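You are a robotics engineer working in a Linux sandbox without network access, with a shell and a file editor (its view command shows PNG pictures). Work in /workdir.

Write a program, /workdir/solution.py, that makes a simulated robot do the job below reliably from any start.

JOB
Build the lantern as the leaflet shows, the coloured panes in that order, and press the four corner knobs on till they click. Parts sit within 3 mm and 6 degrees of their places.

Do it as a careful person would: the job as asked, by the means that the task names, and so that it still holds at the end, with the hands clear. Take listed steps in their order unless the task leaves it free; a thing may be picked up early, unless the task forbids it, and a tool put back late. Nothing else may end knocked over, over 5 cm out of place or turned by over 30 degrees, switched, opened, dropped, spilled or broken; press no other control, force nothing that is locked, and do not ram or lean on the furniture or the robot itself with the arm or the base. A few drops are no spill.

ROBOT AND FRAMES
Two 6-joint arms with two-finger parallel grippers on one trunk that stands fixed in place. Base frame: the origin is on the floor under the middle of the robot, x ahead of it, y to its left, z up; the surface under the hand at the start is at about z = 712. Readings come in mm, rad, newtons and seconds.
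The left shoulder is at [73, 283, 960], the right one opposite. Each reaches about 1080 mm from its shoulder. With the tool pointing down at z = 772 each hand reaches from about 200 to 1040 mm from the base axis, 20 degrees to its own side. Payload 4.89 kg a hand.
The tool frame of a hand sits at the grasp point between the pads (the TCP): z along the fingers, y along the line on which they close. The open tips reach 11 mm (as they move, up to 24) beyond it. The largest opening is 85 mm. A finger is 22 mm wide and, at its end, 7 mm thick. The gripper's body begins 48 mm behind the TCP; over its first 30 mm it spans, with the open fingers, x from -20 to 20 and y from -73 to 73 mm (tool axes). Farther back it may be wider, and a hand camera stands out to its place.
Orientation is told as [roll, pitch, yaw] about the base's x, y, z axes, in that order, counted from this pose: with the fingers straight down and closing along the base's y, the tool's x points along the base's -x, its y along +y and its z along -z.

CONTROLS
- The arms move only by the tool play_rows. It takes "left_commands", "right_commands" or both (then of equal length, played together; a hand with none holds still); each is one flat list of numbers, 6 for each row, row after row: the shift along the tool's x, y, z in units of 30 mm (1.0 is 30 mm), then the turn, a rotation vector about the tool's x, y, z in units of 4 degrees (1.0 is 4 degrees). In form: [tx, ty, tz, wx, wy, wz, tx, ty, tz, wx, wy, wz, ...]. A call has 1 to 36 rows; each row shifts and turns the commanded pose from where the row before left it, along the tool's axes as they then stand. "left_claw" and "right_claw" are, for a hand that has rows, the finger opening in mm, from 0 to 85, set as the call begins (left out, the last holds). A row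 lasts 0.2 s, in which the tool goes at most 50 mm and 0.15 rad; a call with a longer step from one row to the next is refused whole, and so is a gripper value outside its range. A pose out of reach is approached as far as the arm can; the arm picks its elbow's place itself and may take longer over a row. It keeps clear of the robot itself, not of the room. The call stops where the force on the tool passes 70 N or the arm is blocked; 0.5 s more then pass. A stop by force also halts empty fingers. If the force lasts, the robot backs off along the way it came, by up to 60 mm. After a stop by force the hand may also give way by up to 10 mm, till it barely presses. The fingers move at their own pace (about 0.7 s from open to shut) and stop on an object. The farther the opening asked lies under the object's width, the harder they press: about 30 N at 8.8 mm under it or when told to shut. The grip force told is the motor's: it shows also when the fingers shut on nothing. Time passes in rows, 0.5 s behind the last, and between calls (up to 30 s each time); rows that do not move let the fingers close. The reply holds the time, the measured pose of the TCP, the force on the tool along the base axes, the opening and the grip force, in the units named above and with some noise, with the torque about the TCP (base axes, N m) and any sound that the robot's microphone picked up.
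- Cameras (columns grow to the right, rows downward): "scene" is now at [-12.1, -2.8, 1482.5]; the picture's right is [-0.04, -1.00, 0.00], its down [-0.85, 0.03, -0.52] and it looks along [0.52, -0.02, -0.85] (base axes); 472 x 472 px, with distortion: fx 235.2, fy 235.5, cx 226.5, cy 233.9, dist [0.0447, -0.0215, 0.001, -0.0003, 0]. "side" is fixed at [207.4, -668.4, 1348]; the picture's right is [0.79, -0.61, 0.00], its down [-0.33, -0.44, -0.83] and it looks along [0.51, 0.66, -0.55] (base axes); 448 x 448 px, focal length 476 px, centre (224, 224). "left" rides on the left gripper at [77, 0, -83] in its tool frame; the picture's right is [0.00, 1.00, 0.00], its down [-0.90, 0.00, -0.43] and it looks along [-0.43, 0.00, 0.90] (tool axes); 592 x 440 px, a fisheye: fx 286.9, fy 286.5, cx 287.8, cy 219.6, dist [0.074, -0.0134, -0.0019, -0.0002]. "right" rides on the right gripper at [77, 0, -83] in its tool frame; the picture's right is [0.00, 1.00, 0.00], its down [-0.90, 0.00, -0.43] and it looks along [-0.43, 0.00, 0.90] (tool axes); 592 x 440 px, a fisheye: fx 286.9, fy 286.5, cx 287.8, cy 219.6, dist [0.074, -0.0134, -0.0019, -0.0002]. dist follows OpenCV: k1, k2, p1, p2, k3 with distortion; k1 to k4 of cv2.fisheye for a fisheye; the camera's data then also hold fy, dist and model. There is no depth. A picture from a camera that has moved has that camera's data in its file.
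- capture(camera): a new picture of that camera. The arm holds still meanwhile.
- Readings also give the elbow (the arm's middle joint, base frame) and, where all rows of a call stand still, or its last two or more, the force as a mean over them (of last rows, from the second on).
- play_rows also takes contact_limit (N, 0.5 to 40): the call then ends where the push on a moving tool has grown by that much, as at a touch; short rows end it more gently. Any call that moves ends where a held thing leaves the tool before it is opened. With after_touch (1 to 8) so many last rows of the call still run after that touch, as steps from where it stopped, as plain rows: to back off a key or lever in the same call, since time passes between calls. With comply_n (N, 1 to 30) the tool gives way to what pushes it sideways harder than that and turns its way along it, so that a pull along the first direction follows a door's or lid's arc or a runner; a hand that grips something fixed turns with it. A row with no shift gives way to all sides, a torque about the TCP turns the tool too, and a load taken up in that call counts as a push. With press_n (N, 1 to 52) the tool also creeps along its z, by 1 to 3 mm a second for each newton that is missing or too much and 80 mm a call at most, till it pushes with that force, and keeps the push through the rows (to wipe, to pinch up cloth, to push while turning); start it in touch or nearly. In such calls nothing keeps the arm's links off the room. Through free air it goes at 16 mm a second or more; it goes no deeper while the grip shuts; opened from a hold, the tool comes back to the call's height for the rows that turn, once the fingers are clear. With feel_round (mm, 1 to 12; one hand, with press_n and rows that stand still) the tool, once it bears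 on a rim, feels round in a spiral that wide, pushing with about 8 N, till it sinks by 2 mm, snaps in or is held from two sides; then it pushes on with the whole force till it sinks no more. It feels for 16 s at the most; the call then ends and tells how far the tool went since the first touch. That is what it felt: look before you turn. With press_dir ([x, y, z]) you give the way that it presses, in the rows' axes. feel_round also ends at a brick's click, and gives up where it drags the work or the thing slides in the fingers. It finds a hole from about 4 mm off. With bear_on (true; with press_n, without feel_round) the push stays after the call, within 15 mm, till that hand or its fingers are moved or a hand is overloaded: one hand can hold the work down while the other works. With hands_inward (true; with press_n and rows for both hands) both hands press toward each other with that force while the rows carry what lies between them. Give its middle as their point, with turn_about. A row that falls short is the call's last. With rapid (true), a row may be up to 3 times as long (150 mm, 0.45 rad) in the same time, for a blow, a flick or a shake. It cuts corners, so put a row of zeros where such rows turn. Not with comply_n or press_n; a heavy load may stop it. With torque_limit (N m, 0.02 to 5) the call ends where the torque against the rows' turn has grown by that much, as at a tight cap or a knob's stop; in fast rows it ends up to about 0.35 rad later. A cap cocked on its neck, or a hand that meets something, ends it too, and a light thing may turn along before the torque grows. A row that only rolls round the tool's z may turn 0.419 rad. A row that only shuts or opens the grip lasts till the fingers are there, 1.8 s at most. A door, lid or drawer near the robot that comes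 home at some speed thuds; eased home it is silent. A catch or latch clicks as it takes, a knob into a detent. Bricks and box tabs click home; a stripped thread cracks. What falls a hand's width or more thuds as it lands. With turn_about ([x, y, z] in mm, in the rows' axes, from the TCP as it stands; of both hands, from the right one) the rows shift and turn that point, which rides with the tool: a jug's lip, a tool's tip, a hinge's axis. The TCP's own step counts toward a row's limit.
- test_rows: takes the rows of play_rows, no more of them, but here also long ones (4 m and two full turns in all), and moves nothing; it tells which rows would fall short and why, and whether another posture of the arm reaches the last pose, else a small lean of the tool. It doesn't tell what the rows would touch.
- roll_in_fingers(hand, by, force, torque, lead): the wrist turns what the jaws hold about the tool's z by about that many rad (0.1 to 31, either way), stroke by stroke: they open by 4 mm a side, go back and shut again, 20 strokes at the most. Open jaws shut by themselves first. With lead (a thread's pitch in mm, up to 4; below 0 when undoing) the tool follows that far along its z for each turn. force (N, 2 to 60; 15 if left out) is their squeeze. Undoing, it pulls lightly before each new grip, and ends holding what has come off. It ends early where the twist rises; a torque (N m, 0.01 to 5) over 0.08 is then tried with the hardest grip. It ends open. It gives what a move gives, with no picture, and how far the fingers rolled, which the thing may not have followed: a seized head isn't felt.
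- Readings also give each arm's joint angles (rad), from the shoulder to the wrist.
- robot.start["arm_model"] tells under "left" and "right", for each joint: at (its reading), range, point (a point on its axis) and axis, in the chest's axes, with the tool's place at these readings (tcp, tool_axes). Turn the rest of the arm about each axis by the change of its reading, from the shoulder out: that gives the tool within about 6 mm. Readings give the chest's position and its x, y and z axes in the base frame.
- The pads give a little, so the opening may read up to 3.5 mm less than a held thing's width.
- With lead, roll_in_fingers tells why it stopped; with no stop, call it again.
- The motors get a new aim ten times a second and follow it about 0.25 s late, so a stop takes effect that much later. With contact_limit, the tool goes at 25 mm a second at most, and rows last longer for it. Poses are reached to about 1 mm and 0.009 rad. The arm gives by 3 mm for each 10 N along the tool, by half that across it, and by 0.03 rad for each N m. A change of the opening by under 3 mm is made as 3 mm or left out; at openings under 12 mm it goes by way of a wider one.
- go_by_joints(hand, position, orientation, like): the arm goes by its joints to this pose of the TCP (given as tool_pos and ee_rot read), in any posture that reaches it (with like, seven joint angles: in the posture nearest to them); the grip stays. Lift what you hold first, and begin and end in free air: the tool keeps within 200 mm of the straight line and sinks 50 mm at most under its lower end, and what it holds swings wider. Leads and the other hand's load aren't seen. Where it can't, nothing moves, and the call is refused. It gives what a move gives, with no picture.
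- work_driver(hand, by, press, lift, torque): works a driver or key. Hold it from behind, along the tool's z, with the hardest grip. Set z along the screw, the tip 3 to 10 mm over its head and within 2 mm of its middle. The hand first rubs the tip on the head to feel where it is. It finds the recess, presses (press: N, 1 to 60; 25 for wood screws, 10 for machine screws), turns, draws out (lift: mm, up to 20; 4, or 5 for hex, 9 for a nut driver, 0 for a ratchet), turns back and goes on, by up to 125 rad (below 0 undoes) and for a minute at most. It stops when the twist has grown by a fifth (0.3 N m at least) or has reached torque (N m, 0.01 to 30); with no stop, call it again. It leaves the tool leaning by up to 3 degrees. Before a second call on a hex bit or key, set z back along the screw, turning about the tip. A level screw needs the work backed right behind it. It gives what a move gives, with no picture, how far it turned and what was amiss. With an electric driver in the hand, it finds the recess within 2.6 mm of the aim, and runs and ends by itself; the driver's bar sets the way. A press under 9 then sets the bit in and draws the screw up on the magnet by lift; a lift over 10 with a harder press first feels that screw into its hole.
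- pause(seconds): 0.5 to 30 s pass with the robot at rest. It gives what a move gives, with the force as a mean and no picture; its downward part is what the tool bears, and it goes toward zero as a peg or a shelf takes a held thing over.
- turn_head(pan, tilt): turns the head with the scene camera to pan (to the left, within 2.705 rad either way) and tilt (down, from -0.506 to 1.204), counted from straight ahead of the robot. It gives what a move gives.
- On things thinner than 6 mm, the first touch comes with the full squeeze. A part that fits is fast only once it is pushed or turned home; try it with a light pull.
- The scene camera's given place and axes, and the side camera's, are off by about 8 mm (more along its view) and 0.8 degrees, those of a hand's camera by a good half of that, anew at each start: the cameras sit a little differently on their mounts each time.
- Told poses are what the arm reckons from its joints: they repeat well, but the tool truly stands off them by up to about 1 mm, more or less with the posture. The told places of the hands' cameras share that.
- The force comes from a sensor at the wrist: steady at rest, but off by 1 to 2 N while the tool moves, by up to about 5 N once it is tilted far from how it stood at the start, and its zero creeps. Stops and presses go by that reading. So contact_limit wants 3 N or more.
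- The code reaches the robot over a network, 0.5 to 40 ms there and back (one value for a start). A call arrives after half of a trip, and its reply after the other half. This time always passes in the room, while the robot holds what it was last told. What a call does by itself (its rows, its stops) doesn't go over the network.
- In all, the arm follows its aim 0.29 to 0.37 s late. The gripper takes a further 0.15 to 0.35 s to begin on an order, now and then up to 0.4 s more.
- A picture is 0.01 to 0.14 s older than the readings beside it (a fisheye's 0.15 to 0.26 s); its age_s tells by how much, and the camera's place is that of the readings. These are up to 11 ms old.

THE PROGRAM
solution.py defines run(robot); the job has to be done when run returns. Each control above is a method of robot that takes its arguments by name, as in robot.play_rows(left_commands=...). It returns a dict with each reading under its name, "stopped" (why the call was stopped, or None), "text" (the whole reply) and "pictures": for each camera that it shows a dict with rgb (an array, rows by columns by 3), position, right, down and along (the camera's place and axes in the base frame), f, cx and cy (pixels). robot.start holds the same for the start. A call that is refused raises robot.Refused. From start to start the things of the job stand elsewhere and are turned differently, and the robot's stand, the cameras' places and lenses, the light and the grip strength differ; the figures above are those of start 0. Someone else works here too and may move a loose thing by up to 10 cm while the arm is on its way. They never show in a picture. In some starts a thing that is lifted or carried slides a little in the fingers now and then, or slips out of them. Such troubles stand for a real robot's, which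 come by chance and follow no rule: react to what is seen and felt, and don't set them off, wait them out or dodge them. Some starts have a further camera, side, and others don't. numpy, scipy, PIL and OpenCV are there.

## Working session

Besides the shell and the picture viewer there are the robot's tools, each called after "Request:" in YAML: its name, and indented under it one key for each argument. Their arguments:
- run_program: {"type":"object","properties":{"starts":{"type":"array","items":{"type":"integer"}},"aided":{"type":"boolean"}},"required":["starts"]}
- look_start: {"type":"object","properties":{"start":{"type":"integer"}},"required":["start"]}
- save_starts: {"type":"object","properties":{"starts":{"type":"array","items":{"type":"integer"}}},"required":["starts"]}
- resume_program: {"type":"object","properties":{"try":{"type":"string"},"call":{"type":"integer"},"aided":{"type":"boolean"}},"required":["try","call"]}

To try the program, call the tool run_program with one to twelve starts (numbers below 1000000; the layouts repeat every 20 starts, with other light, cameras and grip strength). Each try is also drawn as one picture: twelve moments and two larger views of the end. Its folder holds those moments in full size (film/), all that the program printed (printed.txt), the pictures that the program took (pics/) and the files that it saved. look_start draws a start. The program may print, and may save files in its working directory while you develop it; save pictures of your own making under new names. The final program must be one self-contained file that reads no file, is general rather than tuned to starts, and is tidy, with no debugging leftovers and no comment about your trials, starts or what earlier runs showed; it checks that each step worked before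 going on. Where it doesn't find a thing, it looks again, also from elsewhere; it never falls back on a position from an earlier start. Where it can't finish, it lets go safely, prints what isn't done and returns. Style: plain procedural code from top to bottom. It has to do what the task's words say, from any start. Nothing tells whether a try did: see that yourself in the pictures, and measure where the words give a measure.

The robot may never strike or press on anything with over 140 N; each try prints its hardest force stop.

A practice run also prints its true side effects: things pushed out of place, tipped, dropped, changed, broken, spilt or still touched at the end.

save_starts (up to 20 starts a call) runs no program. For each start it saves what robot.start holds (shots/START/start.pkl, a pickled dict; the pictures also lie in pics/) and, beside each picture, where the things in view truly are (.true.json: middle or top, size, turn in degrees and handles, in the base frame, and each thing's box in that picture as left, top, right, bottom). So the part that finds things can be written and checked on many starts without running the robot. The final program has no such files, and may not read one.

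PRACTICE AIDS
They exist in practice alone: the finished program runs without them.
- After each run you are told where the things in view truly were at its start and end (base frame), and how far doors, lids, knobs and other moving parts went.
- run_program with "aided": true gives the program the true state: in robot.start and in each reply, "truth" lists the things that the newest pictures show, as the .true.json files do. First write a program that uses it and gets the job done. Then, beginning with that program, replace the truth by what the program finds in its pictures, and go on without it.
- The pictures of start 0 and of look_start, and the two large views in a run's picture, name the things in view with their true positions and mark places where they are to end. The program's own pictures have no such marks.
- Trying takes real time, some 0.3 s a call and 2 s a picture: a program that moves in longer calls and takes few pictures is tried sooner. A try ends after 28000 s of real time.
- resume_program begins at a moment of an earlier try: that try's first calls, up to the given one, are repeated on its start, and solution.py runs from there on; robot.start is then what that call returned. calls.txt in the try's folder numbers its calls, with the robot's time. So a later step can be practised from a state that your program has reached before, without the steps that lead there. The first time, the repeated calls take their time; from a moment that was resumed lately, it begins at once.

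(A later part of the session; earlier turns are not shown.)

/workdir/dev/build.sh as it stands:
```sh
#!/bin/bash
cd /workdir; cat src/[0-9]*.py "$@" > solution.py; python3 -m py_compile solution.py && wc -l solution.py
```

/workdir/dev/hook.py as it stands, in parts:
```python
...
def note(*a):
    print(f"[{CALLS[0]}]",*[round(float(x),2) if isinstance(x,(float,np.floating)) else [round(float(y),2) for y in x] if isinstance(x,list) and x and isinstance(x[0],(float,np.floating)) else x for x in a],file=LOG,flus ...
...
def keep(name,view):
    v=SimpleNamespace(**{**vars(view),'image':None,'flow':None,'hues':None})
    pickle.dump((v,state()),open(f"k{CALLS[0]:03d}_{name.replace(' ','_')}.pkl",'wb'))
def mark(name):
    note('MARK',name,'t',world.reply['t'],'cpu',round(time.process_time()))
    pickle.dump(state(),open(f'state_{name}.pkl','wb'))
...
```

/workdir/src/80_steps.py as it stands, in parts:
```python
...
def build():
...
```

```bash
cd /workdir
wc -l src/*.py; cat runs/013_start0/log.txt | cut -c1-170
```

```text
   98 src/10_head.py
  159 src/20_shapes.py
  225 src/30_camera.py
   73 src/40_motion.py
  154 src/50_find.py
  172 src/55_plan.py
  101 src/60_survey.py
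  157 src/70_handle.py
   49 src/80_steps.py
 1188 total
[8] found base 0.43 [699.5 -50.6 737.4   0.3  -0.6  -0.1]
[20] calibrated right 5 [-1.03  2.46  9.91 -0.03  0.22  0.12] [705.2 -50.8 732.7  -0.   -0.    0. ]
[33] calibrated left 5 [-0.73 -3.91 -1.42 -0.12 -0.38 -0.54] [705.6 -50.2 733.9   0.1  -0.1   0.1]
[33] found frame 0.78 [ 590.5 -221.   724.8   -0.2   -0.     0.1]
[33] found blue pane 0.64 [ 710.4 -356.   717.3   -1.8    0.1   90.2]
[33] found green pane 0.56 [ 780.2 -220.4  718.2   -0.8   -0.2   89.6]
[33] found yellow pane 0.67 [ 709.7 -220.6  718.5   -0.3   -0.8   89.5]
[33] found red pane 0.53 [ 780.2 -356.   718.1   -0.5    0.    90.4]
[33] found post 0.64 [700.3 279.7 730.4  -0.1  -0.2   0.1]
[33] found post 0.62 [700.1 210.1 730.3  -0.   -0.   -0.2]
[33] found post 0.53 [775.4 210.1 730.1   0.1  -0.1   1.2]
[33] found post 0.5 [774.9 279.9 731.4  -0.1   0.1   0.5]
[33] found roof 0.66 [ 627.4 -359.6  725.3   -0.3    0.7   64.7]
[33] found light 0.87 [525.2 -17.8 716.8  -1.5 -15.7   2. ]
[33] found knob 0.73 [707.6 164.9 717.4   0.3  -2.3  -0.4]
[33] found knob 0.71 [565.3 261.4 721.5  -0.   -1.    0. ]
[33] found knob 0.67 [570.  167.6 716.9   1.3  -0.5   0.6]
[33] found knob 0.42 [817.4 213.2 712.   -0.1  -0.8   0.3]
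[33] MARK survey t 52.8 cpu 12
[38] grooves [ 0.19  0.12  0.   -0.08]
[38]  loose post 0.68 [700.5 280.  730.   -0.1  -0.2  -0.2]
[38] grooves [ 0.19  0.12  0.   -0.08]
[38]  loose post 0.68 [700.5 280.  730.   -0.1  -0.2  -0.2]
[38] grooves [ 0.24  0.12  0.   -0.08]
[38]  loose post 0.69 [700.8 209.9 730.   -0.1  -0.2   0.2]
[38] grooves [ 0.24  0.12  0.   -0.08]
[38]  loose post 0.69 [700.8 209.9 730.   -0.1  -0.2   0.2]
[38] grooves [ 0.24 -0.08  0.    0.12]
[38]  loose post 0.64 [775.8 209.7 730.    0.2  -0.2 -89.5]
[38] grooves [ 0.12  0.24 -0.08  0.  ]
[38]  loose post 0.67 [775.8 209.6 730.1   0.1  -0.2 -89.7]
[38] grooves [ 0.24 -0.08  0.    0.04]
[38]  loose post 0.65 [775.7 280.  730.4   0.2  -0.1 -89.2]
[38] grooves [ 0.04  0.24 -0.08  0.  ]
[38]  loose post 0.69 [775.8 280.  730.3   0.3  -0.1 -89.2]
[38] take post left 0.7 [700.5 280.  811.    0.    0.   -0.2] -> [752.8  -2.7 815.    0.1  -0.1   0.1]
[41] grooves [0.12 0.   0.   0.  ]
[41]  loose post 0.72 [700.8 279.7 730.5  -0.2  -0.3   0.2]
[44] grooves [0.24 0.   0.   0.  ]
[44]  loose post 0.72 [700.8 279.7 730.3  -0.2  -0.1   0.1]
[45]   settle [ 0.01 -0.21 -0.39]
[47]  gripped 18.0 30.1 [-0.48  0.53  0.71] [ 0.2  -0.1   0.09 -0.17  0.11  0.23]
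[52]  held post 0.82 [ 0.15 -0.26  0.84 -0.09  0.48 -0.32]
[52]  lantern [-0.02  0.14 -0.03 -0.    0.01 -0.02] [0.82]
[54]  held post 0.83 [-0.57 -0.28  1.48 -0.15  0.89 -0.55]
[54]  lantern [-0.11 -0.12  0.11 -0.01  0.    0.08] [0.83]
[55]   settle [-0.27 -0.67 -0.  ]
[56]   settle [-0.27 -0.41  0.09]
[57]   settle [-0.37  0.63  0.2 ]
[58]   settle [ 0.33 -0.41 -0.11]
[60]   probe [0. 0.] True [-0.13 -0.66 -2.89] [-0.3 -0.8  2.2] [-0.16 -0.12  0.15]
[62]  seated True [ 0.27 -0.23 -1.2   0.07 -0.12  0.16] [-0.5  0.3  3.1] None
[65]  check 0.76 [-0.06 -0.41 -0.38 -0.2   0.05  0.55]
[65] take post left 2.4 [775.8 280.  811.2   0.    0.    0.8] -> [752.9 -97.7 814.9   0.1  -0.1   0.2]
[69] grooves [0.   0.12 0.   0.  ]
[69]  loose post 0.76 [775.9 279.6 729.7   0.1  -0.1 -88.8]
[72] grooves [0.   0.24 0.   0.  ]
[72]  loose post 0.7 [775.7 280.1 730.3   0.1   0.1 -88.4]
[73]   settle [-0.45 -1.03 -0.22]
[74]   settle [ 0.55  0.07 -0.12]
[75]   settle [-0.35  0.27 -0.12]
[77]  gripped 18.0 29.8 [-0.42  0.38  0.65] [ 0.35  0.36 -0.18  0.23  0.17  0.11]
[82]  held post 0.84 [-0.71 -0.23  1.49  0.19  1.08 -0.19]
[82]  lantern [ 0.03  0.13 -0.16 -0.05  0.    0.01] [0.8, 0.72]
[84]  held post 0.84 [-0.79 -0.22  1.55  0.14  1.06 -0.35]
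[84]  lantern [-0.02 -0.05  0.18 -0.03  0.03 -0.01] [0.81, 0.7]
[85]   settle [-0.98 -1.16  0.71]
[86]   settle [-0.18 -0.06  0.61]
[87]   probe [0. 0.] True [-0.02  0.03 -4.61] [-0.5  1.1  0.5] [-0.03 -0.02  0.01]
[89]  seated True [ 0.24 -0.12 -1.21 -0.03 -0.13  0.01] [-0.7 -0.1  2.5] None
[92]  check 0.81 [-0.06 -0.23 -0.56 -0.16 -0.14  0.31]
[92] take post left 1.6 [700.8 209.9 810.9   0.    0.  -89.8] -> [657.7  -2.7 814.9  -0.   -0.1   0.2]
[96] grooves [ 0.    0.    0.   -0.08]
[96]  loose post 0.58 [700.2 209.1 728.6   0.1   0.1  -0.6]
[99] grooves [ 0.    0.    0.   -0.16]
[99]  loose post 0.59 [700.1 209.2 729.2   0.1   0.2  -1.1]
[100]   settle [-0.87 -0.83 -0.43]
[101]   settle [ 0.23  0.37 -0.23]
[103]  gripped 18.0 29.7 [-0.57  0.47  1.09] [ 0.15  0.22  0.53  0.11 -0.23  0.1 ]
[108]  held post 0.75 [0.09 0.01 1.48 0.4  0.34 0.03]
[108]  lantern [ 0.01  0.06  0.04  0.05 -0.   -0.16] [0.79, 0.62, 0.7]
[110]  held post 0.74 [-0.25  0.03  1.82  0.41  0.53  0.04]
[110]  lantern [-0.07 -0.06  0.19  0.02  0.    0.04] [0.77, 0.6, 0.66]
[111]   settle [-1.35 -1.13 -0.04]
[112]   settle [ 0.45 -0.13 -0.04]
[113]   settle [ 0.15 -0.13 -0.04]
[114]   probe [0. 0.] True [-0.05 -0.53 -2.76] [-0.4 -0.6  2.1] [ 0.07 -0.11 -0.03]
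[116]  seated True [-0.61 -0.25 -0.96  0.07 -0.05  0.03] [-0.2 -0.1  3.9] None
[119]  check 0.68 [-0.34 -0.81  0.22 -0.26  0.15  0.42]
[119] take post left 1.0 [775.8 209.6 811.    0.    0.    0.3] -> [657.8 -97.7 815.1   0.1   0.1 -90. ]
[123] grooves [0.   0.12 0.   0.  ]
[123]  loose post 0.71 [775.6 209.7 729.7   0.   -0.1 -90.3]
[126] grooves [0.   0.24 0.   0.  ]
[126]  loose post 0.7 [775.5 209.6 730.   -0.   -0.1 -89.7]
[127]   settle [-0.5  -0.97  0.06]
[128]   settle [-0.6  -0.17 -0.24]
[129]   settle [ 0.5   0.03 -0.14]
[130]   settle [ 0.5   0.03 -0.14]
[133]  gripped 18.0 29.7 [-0.69  0.62  1.13] [ 0.41  0.02 -0.06  0.11  0.17 -0.05]
[138]  held post 0.62 [-1.68 -0.08  1.78  0.01 -0.4   0.  ]
[138]  lantern [ 0.08 -0.17 -0.44 -0.02  0.11 -0.13] [0.77, 0.85, 0.67, 0.76]
[140]  held post 0.63 [-1.37 -0.15  1.48 -0.11 -0.34 -0.07]
[140]  lantern [-0.01 -0.14 -0.24 -0.04  0.1   0.05] [0.73, 0.85, 0.6, 0.74]
[141]   settle [-0.71 -1.64  0.18]
[142]   settle [-0.41  0.26  0.58]
[143]   settle [0.39 0.36 0.28]
[144]   settle [-0.71 -0.64  0.28]
[146]   probe [0. 0.] False [-0.39 -0.46 -1.18] [-0.4  1.   0.6] [-0.07  0.15 -0.07]
[148]   settle [-0.51 -0.44 -0.02]
[149]   settle [-0.31 -0.34  0.18]
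[150]   settle [ 0.79 -0.24  0.18]
[151]   settle [-0.11  0.76  0.18]
[153]   probe [0.1 0.2] False [ 0.51  0.24 -1.18] [-0.6  0.5  1.2] [-0.07  0.15 -0.07]
[155]   settle [ 0.49 -0.24 -0.22]
[156]   settle [ 0.29 -0.34 -0.02]
[157]   settle [-0.81 -0.14 -0.12]
[158]   settle [ 0.19 -0.24  0.08]
[159]   probe [-0.2  0.2] False [-0.29  0.34 -1.48] [-0.2  0.5  0.8] [-0.07  0.15 -0.07]
[161]   settle [ 0.19  0.16 -0.12]
[162]   probe [ 0.3 -0.4] False [ 0.51 -0.46 -1.18] [-0.5  0.4  0.5] [-0.07  0.15 -0.07]
[164]   settle [-0.81 -0.34  0.38]
[165]   settle [ 0.19 -0.44  0.38]
[166]   settle [0.49 0.76 0.38]
[167]   settle [ 0.29 -0.34 -0.32]
[169]   probe [-0.2  0.1] False [ 0.71  0.14 -1.18] [-0.6  0.8  0.2] [-0.07  0.15 -0.07]
[171]   settle [ 0.29 -0.14 -0.02]
[172]   probe [-0.3  0.1] False [-0.59 -0.06 -1.38] [-0.7  0.5  1. ] [-0.07  0.15 -0.07]
[174]   settle [-0.31 -0.34  0.18]
[175]   settle [-0.21 -0.14 -0.02]
[176]   probe [0.  0.8] False [ 0.31  0.74 -1.48] [-0.8  0.2  0.8] [-0.07  0.15 -0.07]
[178]   settle [-0.01 -0.54  0.18]
[179]   settle [-0.01  0.66  0.38]
[180]   settle [-0.11 -0.24 -0.82]
[181]   probe [ 0.1 -0.6] False [ 0.11 -0.26 -1.08] [-0.6 -0.1  1.1] [-0.07  0.15 -0.07]
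[183]   settle [ 0.39 -0.24  0.18]
[184]   settle [-0.41 -0.24  0.28]
[185]   settle [-0.41 -0.24  0.28]
[186]   settle [ 0.49 -0.34  0.18]
[188]   probe [-0.5  0.7] False [-0.29 -0.36 -1.38] [-0.9  0.6  1.4] [-0.07  0.15 -0.07]
[190]   settle [-0.41 -0.44 -0.02]
[191]   settle [ 0.49 -0.64  0.18]
[192]   settle [-0.41  0.66  0.28]
[193]   settle [ 0.69 -0.44  0.28]
[195]   probe [-0.5  0.8] False [ 0.11  0.54 -1.38] [-0.6 -0.1  1.1] [-0.07  0.15 -0.07]
[197]   settle [-0.61  0.26  0.18]
[198]   settle [ 0.39 -0.74  0.38]
[199]   settle [0.49 0.16 0.08]
[200]   settle [-0.51  0.26  0.38]
[202]   probe [-0.7  0.7] False [-0.79  0.84 -1.28] [-0.5  0.4  0.9] [-0.07  0.15 -0.07]
[204]   settle [-0.21 -0.84  0.28]
[205]   settle [0.09 0.26 0.48]
[206]   probe [ 0.1 -1.1] True [ 0.21 -2.02 -2.67] [-0.3  0.   2.7] [ 0.05  0.15 -0.07]
[208]  seated True [-0.11  2.07 -1.07  0.22  0.14 -0.07] [-1.6 -1.2  3. ] None
[211]  check 0.56 [-0.1  -0.6   0.37  0.03  0.02  0.67]
[211] MARK posts t 290.7 cpu 19
[211] take light right 3.7 [517.3 -17.4 745.  -12.2 -10.   47.9] -> [705.5 -50.4 758.9  -0.    0.2  -0. ]
[216]  loose light 0.89 [526.  -17.5 717.   -0.8 -20.6   2.5]
[219]  loose light 0.87 [526.1 -17.5 716.8  -0.4 -20.5   1.2]
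[220]   settle [0.75 0.19 2.37]
[221]   settle [-0.05 -0.41  2.47]
[223]  gripped 37.2 2.2 [-0.04 -0.52  1.24] [ 0.17 -0.72 -1.85 -0.01  0.05  0.04]
[228]  held light 0.72 [-1.01 -0.54 -1.53 -0.86  1.1   0.45]
[228]  lantern [ 0.07  0.22 -0.23 -0.03 -0.06 -0.  ] [0.55, 0.0, 0.69, 0.66, 0.0]
[230]  held light 0.71 [-0.96 -0.5  -1.56 -0.87  1.11  0.42]
[230]  lantern [ 0.3  -0.07 -0.32 -0.06 -0.15  0.08] [0.62, 0.0, 0.84, 0.8, 0.0]
[231]   settle [ 0.86 -0.68  2.02]
[232]   settle [0.06 0.52 2.12]
[233]   settle [0.06 0.42 2.12]
[234]   settle [ 0.06 -0.58  2.42]
[236]   probe [0. 0.] False [ 0.14 -0.07 -3.72] [ 0.  -0.7  0.8] [-0.02  0.09  0.04]
[237]  seated False [ 0.15  0.05  0.28 -0.02  0.09  0.04] [ 0.  -0.9  0.8] None
[240]  check 0.86 [-0.49 -0.96 -0.49 -0.63  0.03  0.12]
[240] MARK light t 335.7 cpu 21
[240] take blue pane right 2.1 [ 708.  -355.9  796.2   -1.8    0.1   90.2] -> [705.7  -2.6 811.9  -0.1  -0.1   0. ]
[243]  loose blue pane 0.74 [ 710.4 -354.9  715.7   -2.     0.    89.7]
[246]  loose blue pane 0.0 [ 710.1 -354.9  716.3    0.2   -0.3   89.8]
```

```bash
cd /workdir; wc -l src/*; cat src/10_head.py src/20_shapes.py
```

```text
   98 src/10_head.py
  159 src/20_shapes.py
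  225 src/30_camera.py
   73 src/40_motion.py
  154 src/50_find.py
  172 src/55_plan.py
  101 src/60_survey.py
  157 src/70_handle.py
   49 src/80_steps.py
 1188 total
"""Builds the lantern kit in the leaflet's order: posts, tea light, panes, top frame, knobs, roof.

Parts are found by colour in the hand cameras' pictures and measured by fitting their edges.
Each one is taken, measured again in the fingers together with its seat, eased in by touch and
checked. Lengths are in mm, angles in degrees, and poses are 4 x 4 matrices in the base frame.
"""
import itertools
from collections import namedtuple
from functools import lru_cache
from types import SimpleNamespace

import cv2
import numpy as np
from scipy.optimize import least_squares, linear_sum_assignment
from scipy.spatial import ConvexHull, cKDTree
from scipy.spatial.transform import Rotation

HANDS = ("left", "right")
TABLE_Z = 712.0
BOARD_Z = TABLE_Z + 6.0
TOOL_DOWN = np.diag([-1.0, 1.0, -1.0, 1.0])
ROW_UNITS = np.array([30.0] * 3 + [np.radians(4)] * 3)
WRIST_TO_TOOL, WRIST_OFFSET, WRIST_LINK = 242.0, 134.0, 100.0
WRIST_ROLL = 155.0              # usable turn of the last joint, either way
MAX_STRETCH = 795.0             # shoulder to wrist with the elbow still well bent
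MOUNT_SPREAD = np.r_[4.0, 4.0, 7.0, np.radians([1.0, 1.0, 1.0])]

world = SimpleNamespace()


class Unfinished(Exception):
    """A step that cannot be completed."""


# ---------------------------------------------------------------- poses

def pose(position=(0, 0, 0), yaw=0.0, pitch=0.0, roll=0.0):
    matrix = np.eye(4)
    matrix[:3, :3] = Rotation.from_euler("xyz", [roll, pitch, yaw], degrees=True).as_matrix()
    matrix[:3, 3] = position
    return matrix


def small_move(step):
    """The pose for a shift and a rotation vector in radians."""
    matrix = np.eye(4)
    matrix[:3, :3] = Rotation.from_rotvec(step[3:]).as_matrix()
    matrix[:3, 3] = step[:3]
    return matrix


def step_between(a, b):
    """Shift and rotation vector from pose a to pose b, in the axes of a."""
    change = inverse(a) @ b
    return np.r_[change[:3, 3], Rotation.from_matrix(change[:3, :3]).as_rotvec()]


def inverse(matrix):
    return np.linalg.inv(matrix)


def carry(matrix, points):
    return np.asarray(points, float) @ matrix[:3, :3].T + matrix[:3, 3]


def shifted(matrix, x=0.0, y=0.0, z=0.0):
    return pose((x, y, z)) @ matrix


def at_height(matrix, z):
    return shifted(matrix, z=z - matrix[2, 3])


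def unit(vectors):
    return vectors / (np.linalg.norm(vectors, axis=-1, keepdims=True) + 1e-12)


def wrap(angle, period=360.0):
    return (angle + period / 2) % period - period / 2


def yaw_of(matrix):
    return np.degrees(np.arctan2(-matrix[0, 1], matrix[1, 1]))


def tilt_of(matrix):
    return np.degrees(np.arccos(np.clip(matrix[2, 2], -1, 1)))


def apart(a, b):
    """Level distance between two poses."""
    return float(np.hypot(*(a[:2, 3] - b[:2, 3])))


def upright(matrix):
    return pose(matrix[:3, 3], yaw_of(matrix))


# ---------------------------------------------------------------- shapes of the parts
# A shape has sharp edges, turned surfaces (whose outline depends on the view) and convex solids.

def square(half, z, x=0.0, y=0.0):
    return [(x + a * half, y + b * half, z) for a, b in ((1, 1), (-1, 1), (-1, -1), (1, -1))]


def circle(radius, z, x=0.0, y=0.0, count=24):
    turn = np.arange(count) * 2 * np.pi / count
    return [(x + radius * np.cos(t), y + radius * np.sin(t), z) for t in turn]


def loop(points):
    return list(zip(points, points[1:] + points[:1]))


def block(xs, ys, zs):
    return list(itertools.product(xs, ys, zs))


def block_edges(corners):
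    return [(a, b) for a, b in itertools.combinations(corners, 2) if np.sum(np.not_equal(a, b)) == 1]


def turned_solid(profile, inset=0.0):
    return [p for radius, z in profile for p in circle(radius - inset, z, count=12)]


def solid(corners):
    corners = np.array(corners, float)
    return SimpleNamespace(corners=corners, planes=np.unique(ConvexHull(corners).equations.round(5), axis=0))


def turned_edges(profile, count=32):
    """The facet edges of a turned surface, each with the normals of the two facets that meet at it."""
    rings = np.array([circle(max(radius, 1e-3), z, count=count) for radius, z in [(0, profile[0][1]), *profile, (0, profile[-1][1])]])
    ahead = np.roll(rings, -1, axis=1)
    normals = unit(np.cross(ahead[1:] - rings[:-1], rings[1:] - ahead[:-1]))
    edges = []
    for i, j in itertools.product(range(1, len(rings) - 1), range(count)):
        edges.append((rings[i, j], ahead[i, j], normals[i - 1, j], normals[i, j]))
        if i < len(rings) - 2:
            edges.append((rings[i, j], rings[i + 1, j], normals[i, j - 1], normals[i, j]))
    return edges


def shape(sharp, solids, turned=()):
    """Samples the edges. One shows where just one of its two facets faces the eye: a sharp one always."""
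    anyway = np.array([0.3, 0.5, 0.8])
    edges = [(a, b, anyway, -anyway, 2.0) for a, b in np.array(sharp, float)]
    edges += [(*edge, 0.7) for profile in turned for edge in turned_edges(profile)]
    samples = []
    for a, b, one, other, spacing in edges:
        length = np.linalg.norm(b - a)
        trim = 1.0 if length > 8 else 0.0
        count = max(1, round((length - 2 * trim) / spacing))
        for along in trim + (np.arange(count) + 0.5) * (length - 2 * trim) / count:
            samples.append((a + (b - a) * along / length, (b - a) / length, one, other))
    samples = np.array(samples)
    return SimpleNamespace(points=samples[:, 0], tangents=samples[:, 1], facets=samples[:, 2:], solids=[solid(s) for s in solids])


CORNER = 47.5                   # mortises, pegs and holes lie this far from the lantern's axis in x and y
CORNERS = [(CORNER, CORNER), (-CORNER, CORNER), (-CORNER, -CORNER), (CORNER, -CORNER)]
BASE_HEIGHT = 16.0
TENON = 11.0
POST_HEIGHT = 92.0
PEG = [(4.5, 92.0), (4.5, 98.5), (2.9, 101.7), (2.9, 107.2), (2.3, 108.0)]
PANE_HEIGHT = 90.0
FRAME_HEIGHT = 9.0
PLUG = 6.0
KNOB = [(8.6, 0.0), (8.6, 6.5), (9.5, 10.5), (7.7, 16.3), (1.8, 20.0)]
LIGHT = [(19.0, 0.0), (19.0, 18.0), (17.8, 19.0)]
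FLAME = [(3.2, 19.0), (4.4, 25.0), (1.0, 36.0)]
HANDLE = [(8.0, 23.0), (8.0, 40.0), (10.0, 42.0), (10.0, 44.0), (8.5, 46.0)]


def base_shape():
    """Origin in the middle of the top face."""
    body = block((-65, 65), (-65, 65), (-BASE_HEIGHT, 0))
    edges = loop(square(65, 0)) + loop(circle(20.5, 0))
    for x, y in CORNERS:
        edges += 2 * loop(square(5.3, 0, x, y))
    return shape(edges, [body])


def post_shape():
    """Origin on the axis at the shoulder above the tenon; the grooves face -x and -y."""
    section = [(9, 9), (-9, 9), (-9, 2.1), (-4, 2.1), (-4, -2.1), (-9, -2.1), (-9, -9),
               (-2.1, -9), (-2.1, -4), (2.1, -4), (2.1, -9), (9, -9)]
    edges = [((x, y, 0), (x, y, POST_HEIGHT)) for x, y in section if max(abs(x), abs(y)) == 9]
    edges += 2 * (loop([(x, y, POST_HEIGHT) for x, y in section]) + loop([(x, y, 0) for x, y in section]))
    solids = [block((-9, 9), (-9, 9), (0, POST_HEIGHT)), block((-5, 5), (-5, 5), (-TENON, 0)), turned_solid(PEG[:2], 0.2),
              turned_solid(PEG[2:], 0.2)]
    return shape(edges, solids, [PEG])


def pane_shape():
    """Origin in the middle of the lower edge; x runs along that edge."""
    body = block((-42.5, 42.5), (-1.5, 1.5), (0, PANE_HEIGHT))
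    edges = block_edges(body)
    ends = [(a, b) for a, b in edges if a[1] != b[1]]
    return shape(edges + 5 * ends, [body])


def frame_shape():
    """Origin in the middle of the lower face."""
    top = FRAME_HEIGHT
    edges = block_edges(block((-60, 60), (-60, 60), (0, top))) + loop(square(28, top)) + loop(square(28, 0))
    for x, y in CORNERS:
        edges += loop(circle(5, top, x, y))
    bars = [block((-60, 60), (28 * s, 60 * s), (0, top)) for s in (1, -1)]
    bars += [block((28 * s, 60 * s), (-60, 60), (0, top)) for s in (1, -1)]
    return shape(edges, bars)


def knob_shape():
    """Origin in the middle of the foot."""
    return shape([], [turned_solid(KNOB[:2], 0.2), turned_solid(KNOB[1:], 0.2)], [KNOB])


def light_shape():
    """Origin in the middle of the foot."""
    return shape([], [turned_solid(LIGHT, 0.2), turned_solid(FLAME, 0.2)], [LIGHT, FLAME, FLAME])


def roof_shape():
    """Origin in the middle under the eaves; the plug for the frame's window hangs below."""
    eaves, ridge = square(33, 2), square(9, 23)
    edges = loop(eaves) + list(zip(eaves, ridge)) + loop(ridge)
    solids = [square(33, 0) + eaves + ridge, block((-27.5, 27.5), (-27.5, 27.5), (-PLUG, 0)),
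              turned_solid(HANDLE[:2], 0.2), turned_solid(HANDLE[1:], 0.2)]
    return shape(edges, solids, [HANDLE])


SHAPES = {"base": base_shape(), "post": post_shape(), "pane": pane_shape(), "frame": frame_shape(),
          "knob": knob_shape(), "light": light_shape(), "roof": roof_shape()}


def new_part(name, place):
    """A part lies at its pose in the base frame, or in the tool frame while a hand holds it."""
    return SimpleNamespace(name=name, kind=name.split()[-1], pose=place, hand=None, built=False)


def fingertip(width):
    """How far the tips reach beyond the grasp point at an opening."""
    return np.sqrt(57.15 ** 2 - (min(width, 85) / 2 - 5) ** 2) - 32.1


def gripper_solids(width):
    """Corner points of the pads, links and palm in the tool frame."""
    tip, inner = fingertip(width), width / 2
    pad = block((-11, 11), (inner, inner + 7), (tip,)) + block((-11, 11), (inner, inner + 13), (tip - 7, tip - 40))
    link = (block((-14, 14), (inner, inner + 30), (tip - 44, tip - 54)) + block((-14, 14), (inner, inner + 14), (tip - 36,))
            + block((-20, 20), (inner + 6, inner + 24), (tip - 48,)) + block((-20, 20), (6, 64 + width / 9), (-62, -82)))
    fingers = [np.array(piece) * (1, side, 1) for piece in (pad, link) for side in (1, -1)]
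    return fingers + [np.array(block((-20, 20), (-40, 40), (-54, -90)))]
```

```bash
cd /workdir; cat src/30_camera.py src/40_motion.py
```

```text
# ---------------------------------------------------------------- hand cameras

def camera_pose(picture):
    u, _, v = np.linalg.svd(np.array([picture["right"], picture["down"], picture["along"]]).T)
    matrix = pose(picture["position"])
    matrix[:3, :3] = u @ v
    return matrix


def make_view(hand, picture):
    return SimpleNamespace(
        hand=hand, rgb=picture["rgb"], image=picture["rgb"].astype(np.float32), flow=None, hues=None,
        tool=camera_pose(picture) @ inverse(world.told_mount[hand]),
        focal=np.array([picture["f"], picture["fy"]]), centre=np.array([picture["cx"], picture["cy"]]),
        dist=picture["dist"], fingers=[solid(s) for s in gripper_solids(width_of(hand))])


def look(hand):
    return make_view(hand, world.robot.capture(camera=hand)["pictures"][hand])


def eye(view):
    return view.tool @ world.mount[view.hand]


def project(view, points):
    """Pixels of points given in the base frame."""
    local = carry(inverse(eye(view)), points)
    across = np.hypot(local[..., 0], local[..., 1]) + 1e-9
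    angle = np.minimum(np.arctan2(across, local[..., 2]), 1.4)
    radius = angle * np.polyval([*view.dist[::-1], 1.0], angle * angle)
    return view.centre + view.focal * local[..., :2] * (radius / across)[..., None]


def in_picture(view, pixels, border=6):
    size = np.array(view.rgb.shape[1::-1])
    inside = np.all((pixels > border) & (pixels < size - 1 - border), axis=-1)
    return inside & (np.linalg.norm(pixels - view.centre, axis=-1) < 1.1 * view.focal[0] - border)


def sample(image, pixels, method=cv2.INTER_LINEAR):
    """Values of an image at a two-dimensional array of pixels."""
    return cv2.remap(image, pixels.astype(np.float32), None, method, borderMode=cv2.BORDER_REPLICATE)


def hidden(points, origin, solids, place, margin):
    """Which points the solids, grown by a margin, hide from an origin."""
    back = inverse(place)
    origin = carry(back, origin)
    rays = carry(back, points) - origin
    covered = np.zeros(len(points), bool)
    for piece in solids:
        outside = piece.planes[:, :3] @ origin + piece.planes[:, 3] - margin
        rate = rays @ piece.planes[:, :3].T
        rate[np.abs(rate) < 1e-9] = 1e-9
        reach = -outside / rate
        enter = np.where(rate < 0, reach, 0).max(axis=1)
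        leave = np.where(rate > 0, reach, 1).min(axis=1)
        covered |= enter < np.minimum(leave, 1)
    return covered


def place_in(view, part):
    return view.tool @ part.pose if part.hand else part.pose


def in_sight(view, points, part=None, others=()):
    """Which points are in the picture and not behind the fingers, the part itself or other parts."""
    origin = eye(view)[:3, 3]
    seen = in_picture(view, project(view, points)) & ~hidden(points, origin, view.fingers, view.tool, 0.8)
    if part is not None:
        seen &= ~hidden(points, origin, SHAPES[part.kind].solids, place_in(view, part), -0.05)
    for other in others:
        if other is not part and other.hand in (None, view.hand):
            margin = -0.3 if part is not None and part.built and other.built else 1.0
            seen[seen] = ~hidden(points[seen], origin, SHAPES[other.kind].solids, place_in(view, other), margin)
    return seen


# ---------------------------------------------------------------- fitting shapes to edges

def outline(view, part, others):
    """Visible edge points of a part in its own frame, with their normals in the picture."""
    model, place = SHAPES[part.kind], place_in(view, part)
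    origin = carry(inverse(place), eye(view)[:3, 3])
    shows = np.einsum("nfk,nk->nf", model.facets, origin - model.points).prod(axis=1) < 0
    points, tangents = model.points[shows], model.tangents[shows]
    seen = in_sight(view, carry(place, points), part, others)
    points, tangents = points[seen], tangents[seen]
    along = unit(project(view, carry(place, points + 0.1 * tangents)) - project(view, carry(place, points)))
    return points, along[:, ::-1] * (1, -1)


def nearest_edges(view, pixels, normals, span):
    """Offset along the normal to the best edge within a span of pixels, and that edge's contrast."""
    steps = np.arange(-span - 1.5, span + 1.6, 0.5)
    line = pixels[:, None] + steps[None, :, None] * normals[:, None]
    aside = normals[:, None, ::-1] * (1, -1)
    profile = sum(sample(view.image, line + k * aside, cv2.INTER_CUBIC) for k in (-1, 0, 1)) / 3
    slope = np.linalg.norm(profile[:, 4:] + profile[:, 3:-1] - profile[:, 1:-3] - profile[:, :-4], axis=2) / 3
    before, here, after = slope[:, :-2], slope[:, 1:-1], slope[:, 2:]
    offsets = steps[3:-3] + 0.25 * (before - after) / np.minimum(before - 2 * here + after, -1e-6)
    merit = np.sqrt(here) * ((here >= before) & (here > after)) * np.exp(-(steps[3:-3] / span) ** 2)
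    best = np.arange(len(pixels)), merit.argmax(axis=1)
    found = merit[best] > 0
    return np.where(found, offsets[best], 0), np.where(found, here[best], 0)


def crowded(pixels, normals):
    """Which edge points have a parallel edge so close that the two blur into one."""
    pairs = cKDTree(pixels).query_pairs(3.0, output_type="ndarray")
    a, b = pairs.T
    gap = np.abs(np.sum((pixels[a] - pixels[b]) * normals[a], axis=1))
    close = (np.abs(np.sum(normals[a] * normals[b], axis=1)) > 0.95) & (gap > 0.9) & (gap < 2.6)
    return np.isin(np.arange(len(pixels)), pairs[close])


def edge_equations(view, part, others, span):
    """The part's edge points, how their offsets in the picture change as they move, the offsets and weights."""
    points, normals = outline(view, part, others)
    spots = carry(place_in(view, part), points)
    if len(spots) == 0:
        return spots, spots, np.zeros(0), np.zeros(0)
    pixels = project(view, spots)
    offsets, contrast = nearest_edges(view, pixels, normals, span)
    pulls = np.stack([np.sum((project(view, spots + 0.01 * axis) - pixels) * normals, axis=1) / 0.01 for axis in np.eye(3)], 1)
    weights = contrast ** 2 / (contrast ** 2 + 36) / (1 + (offsets / (0.25 * span)) ** 2) ** 2
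    return spots, pulls, offsets, weights * np.where(crowded(pixels, normals), 0.15, 1.0)


def levers(frame, spots, pulls):
    local = pulls @ frame[:3, :3]
    return np.c_[local, np.cross(carry(inverse(frame), spots), local)]


def loose(parts, spread, expected=None, pivot=np.eye(4)):
    """A rigid group for fit(): its first part is expected at a pose, give or take a spread.

    The spread is in mm and degrees along the axes of the pivot, a frame that rides on that part.
    """
    expected = parts[0].pose if expected is None else expected
    return SimpleNamespace(parts=parts, expected=expected @ pivot, pivot=pivot, spread=np.r_[spread[:3], np.radians(spread[3:])])


def move_together(parts, new_pose):
    change = new_pose @ inverse(parts[0].pose)
    for part in parts:
        part.pose = change @ part.pose


def fit(views, groups, others=(), spans=(5, 4, 3, 2, 2, 2), mount_too=False):
    """Moves groups of parts, and the camera on its mount if asked, until their edges lie on the pictures'."""
    hand = views[0].hand
    spreads = [group.spread for group in groups] + [MOUNT_SPREAD] * mount_too
    stiffness = np.concatenate(spreads) ** -2.0
    for span in spans:
        strain = [step_between(group.parts[0].pose @ group.pivot, group.expected) for group in groups]
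        strain += [step_between(world.mount[hand], world.told_mount[hand])] * mount_too
        matrix, vector = np.diag(stiffness), stiffness * np.concatenate(strain)
        for view, (i, group) in itertools.product(views, enumerate(groups)):
            for part in group.parts:
                spots, pulls, offsets, weights = edge_equations(view, part, others, span)
                rows = np.zeros((len(spots), len(stiffness)))
                rows[:, 6 * i:6 * i + 6] = levers(place_in(view, group.parts[0]) @ group.pivot, spots, pulls)
                if mount_too:
                    rows[:, -6:] = -levers(eye(view), spots, pulls)
                matrix += rows.T @ (rows * weights[:, None])
                vector += rows.T @ (offsets * weights)
        steps = np.linalg.solve(matrix, vector).reshape(-1, 6)
        for group, step in zip(groups, steps):
            move_together(group.parts, group.parts[0].pose @ group.pivot @ small_move(step) @ inverse(group.pivot))
        if mount_too:
            world.mount[hand] = world.mount[hand] @ small_move(steps[-1])


def edge_flow(view):
    """Per pixel the doubled angle of the colour gradient, as a vector that saturates with contrast."""
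    if view.flow is None:
        smooth = cv2.GaussianBlur(view.image, (0, 0), 0.8)
        gx, gy = (cv2.Sobel(smooth, cv2.CV_32F, *order) / 8 for order in ((1, 0), (0, 1)))
        xx, xy, yy = (gx * gx).sum(2), (gx * gy).sum(2), (gy * gy).sum(2)
        view.flow = np.dstack([xx - yy, 2 * xy]) / (xx + yy + 36)[..., None]
    return view.flow


def edge_scores(views, part, moves, others=()):
    """How well the part's edges meet the pictures' (up to 1) after each of some moves in its own frame."""
    total, count = np.zeros(len(moves)), 0
    for view in views:
        points, normals = outline(view, part, others)
        points, normals = points[::len(points) // 250 + 1], normals[::len(points) // 250 + 1]
        if len(points):
            places = place_in(view, part) @ np.array(moves)
            spots = points @ places[:, :3, :3].transpose(0, 2, 1) + places[:, None, :3, 3]
            doubled = np.c_[normals[:, 0] ** 2 - normals[:, 1] ** 2, 2 * normals[:, 0] * normals[:, 1]]
            total += np.sum(sample(edge_flow(view), project(view, spots)) * doubled, axis=(1, 2))
            count += len(points)
    return total / max(count, 20)


def match(views, part, others=()):
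    return edge_scores(views, part, [np.eye(4)], others)[0]


def spread_of(reach, step):
    return step * np.arange(-round(reach / step), round(reach / step) + 1)


def shifts(xs=(0,), ys=(0,), zs=(0,)):
    moves = np.tile(np.eye(4), (len(xs) * len(ys) * len(zs), 1, 1))
    moves[:, :3, 3] = block(xs, ys, zs)
    return moves


def best_pose(views, part, starts, moves, others=()):
    """Puts the part at the start pose and move that suit the pictures best; returns the score."""
    results = []
    for start in starts:
        part.pose = start
        scores = edge_scores(views, part, moves, others)
        results.append((scores.max(), start @ moves[scores.argmax()]))
    score, part.pose = max(results, key=lambda result: result[0])
    return score


# ---------------------------------------------------------------- moving the arms

def tool_of(hand):
    """The measured pose of a hand."""
    roll, pitch, yaw = np.degrees(world.reply[hand + "_ee_rot"])
    return pose(world.reply[hand + "_tool_pos"], yaw, pitch, roll) @ TOOL_DOWN


def width_of(hand):
    return world.reply[hand + "_width"]


def force_on(hand):
    return np.array(world.reply.get(hand + "_mean force", world.reply[hand + "_ft_force"]), float)


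def bearing(hand, point):
    """The direction from a hand's shoulder to a point."""
    x, y = np.asarray(point)[:2] - world.shoulder[hand][:2]
    return np.degrees(np.arctan2(y, x))


def stretch(hand, tool):
    """The distance that upper arm and forearm must span for a pose; infinite if the wrist cannot turn so."""
    wrist = tool[:3, 3] - WRIST_TO_TOOL * tool[:3, 2] - world.shoulder[hand]
    side = 1 if hand == "left" else -1
    heading = np.arctan2(wrist[1], wrist[0]) + side * np.arcsin(min(1, WRIST_OFFSET / np.hypot(*wrist[:2])))
    across = np.array([-np.sin(heading), np.cos(heading), 0])
    link = unit(np.cross(tool[:3, 2], across))
    roll = np.degrees(np.arccos(np.clip(-tool[:3, 0] @ link, -1, 1)))
    if roll > WRIST_ROLL or abs(across @ tool[:3, 2]) > 0.8:
        return np.inf
    return float(np.linalg.norm(wrist + side * WRIST_OFFSET * across - WRIST_LINK * link))


def path(start, goal, step):
    """Poses along a straight line. The hand turns by way of straight ahead, never round the back."""
    swing = yaw_of(goal) - yaw_of(start)
    lean = step_between(start, pose(yaw=-swing) @ goal)[3:]
    way = goal[:3, 3] - start[:3, 3]
    count = max(1, int(np.ceil(max(np.linalg.norm(way) / step, (abs(np.radians(swing)) + np.linalg.norm(lean)) / 0.13))))
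    poses = []
    for share in np.linspace(0, 1, count + 1):
        poses.append(pose(yaw=share * swing) @ start @ small_move(np.r_[0, 0, 0, share * lean]))
        poses[-1][:3, 3] = start[:3, 3] + share * way
    return poses


def move(hand, goal, step=40.0, claw=None, rest=0, **options):
    """Moves a hand in a straight line; tells whether it got there without being stopped."""
    poses = path(world.aim[hand], goal, step)
    rows = [step_between(a, b) / ROW_UNITS for a, b in zip(poses, poses[1:])] + [np.zeros(6)] * rest
    if claw is not None:
        options[hand + "_claw"] = float(claw)
    for chunk in np.array_split(np.array(rows), -(-len(rows) // 36)):
        world.reply = world.robot.play_rows(**{hand + "_commands": chunk.ravel().tolist()}, **options)
        if world.reply["stopped"]:
            break
    tool = tool_of(hand)
    miss = step_between(goal, tool)
    turned_short = np.linalg.norm(miss[3:]) > np.radians(1.5)
    arrived = not world.reply["stopped"] and np.linalg.norm(miss[:3]) < 4 and not turned_short
    world.aim[hand] = (tool if turned_short else goal).copy()
    if not arrived:
        world.aim[hand][:3, 3] = tool[:3, 3]
    return arrived


def set_claw(hand, opening, rest=3):
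    move(hand, world.aim[hand], claw=opening, rest=rest)
    return width_of(hand)
```

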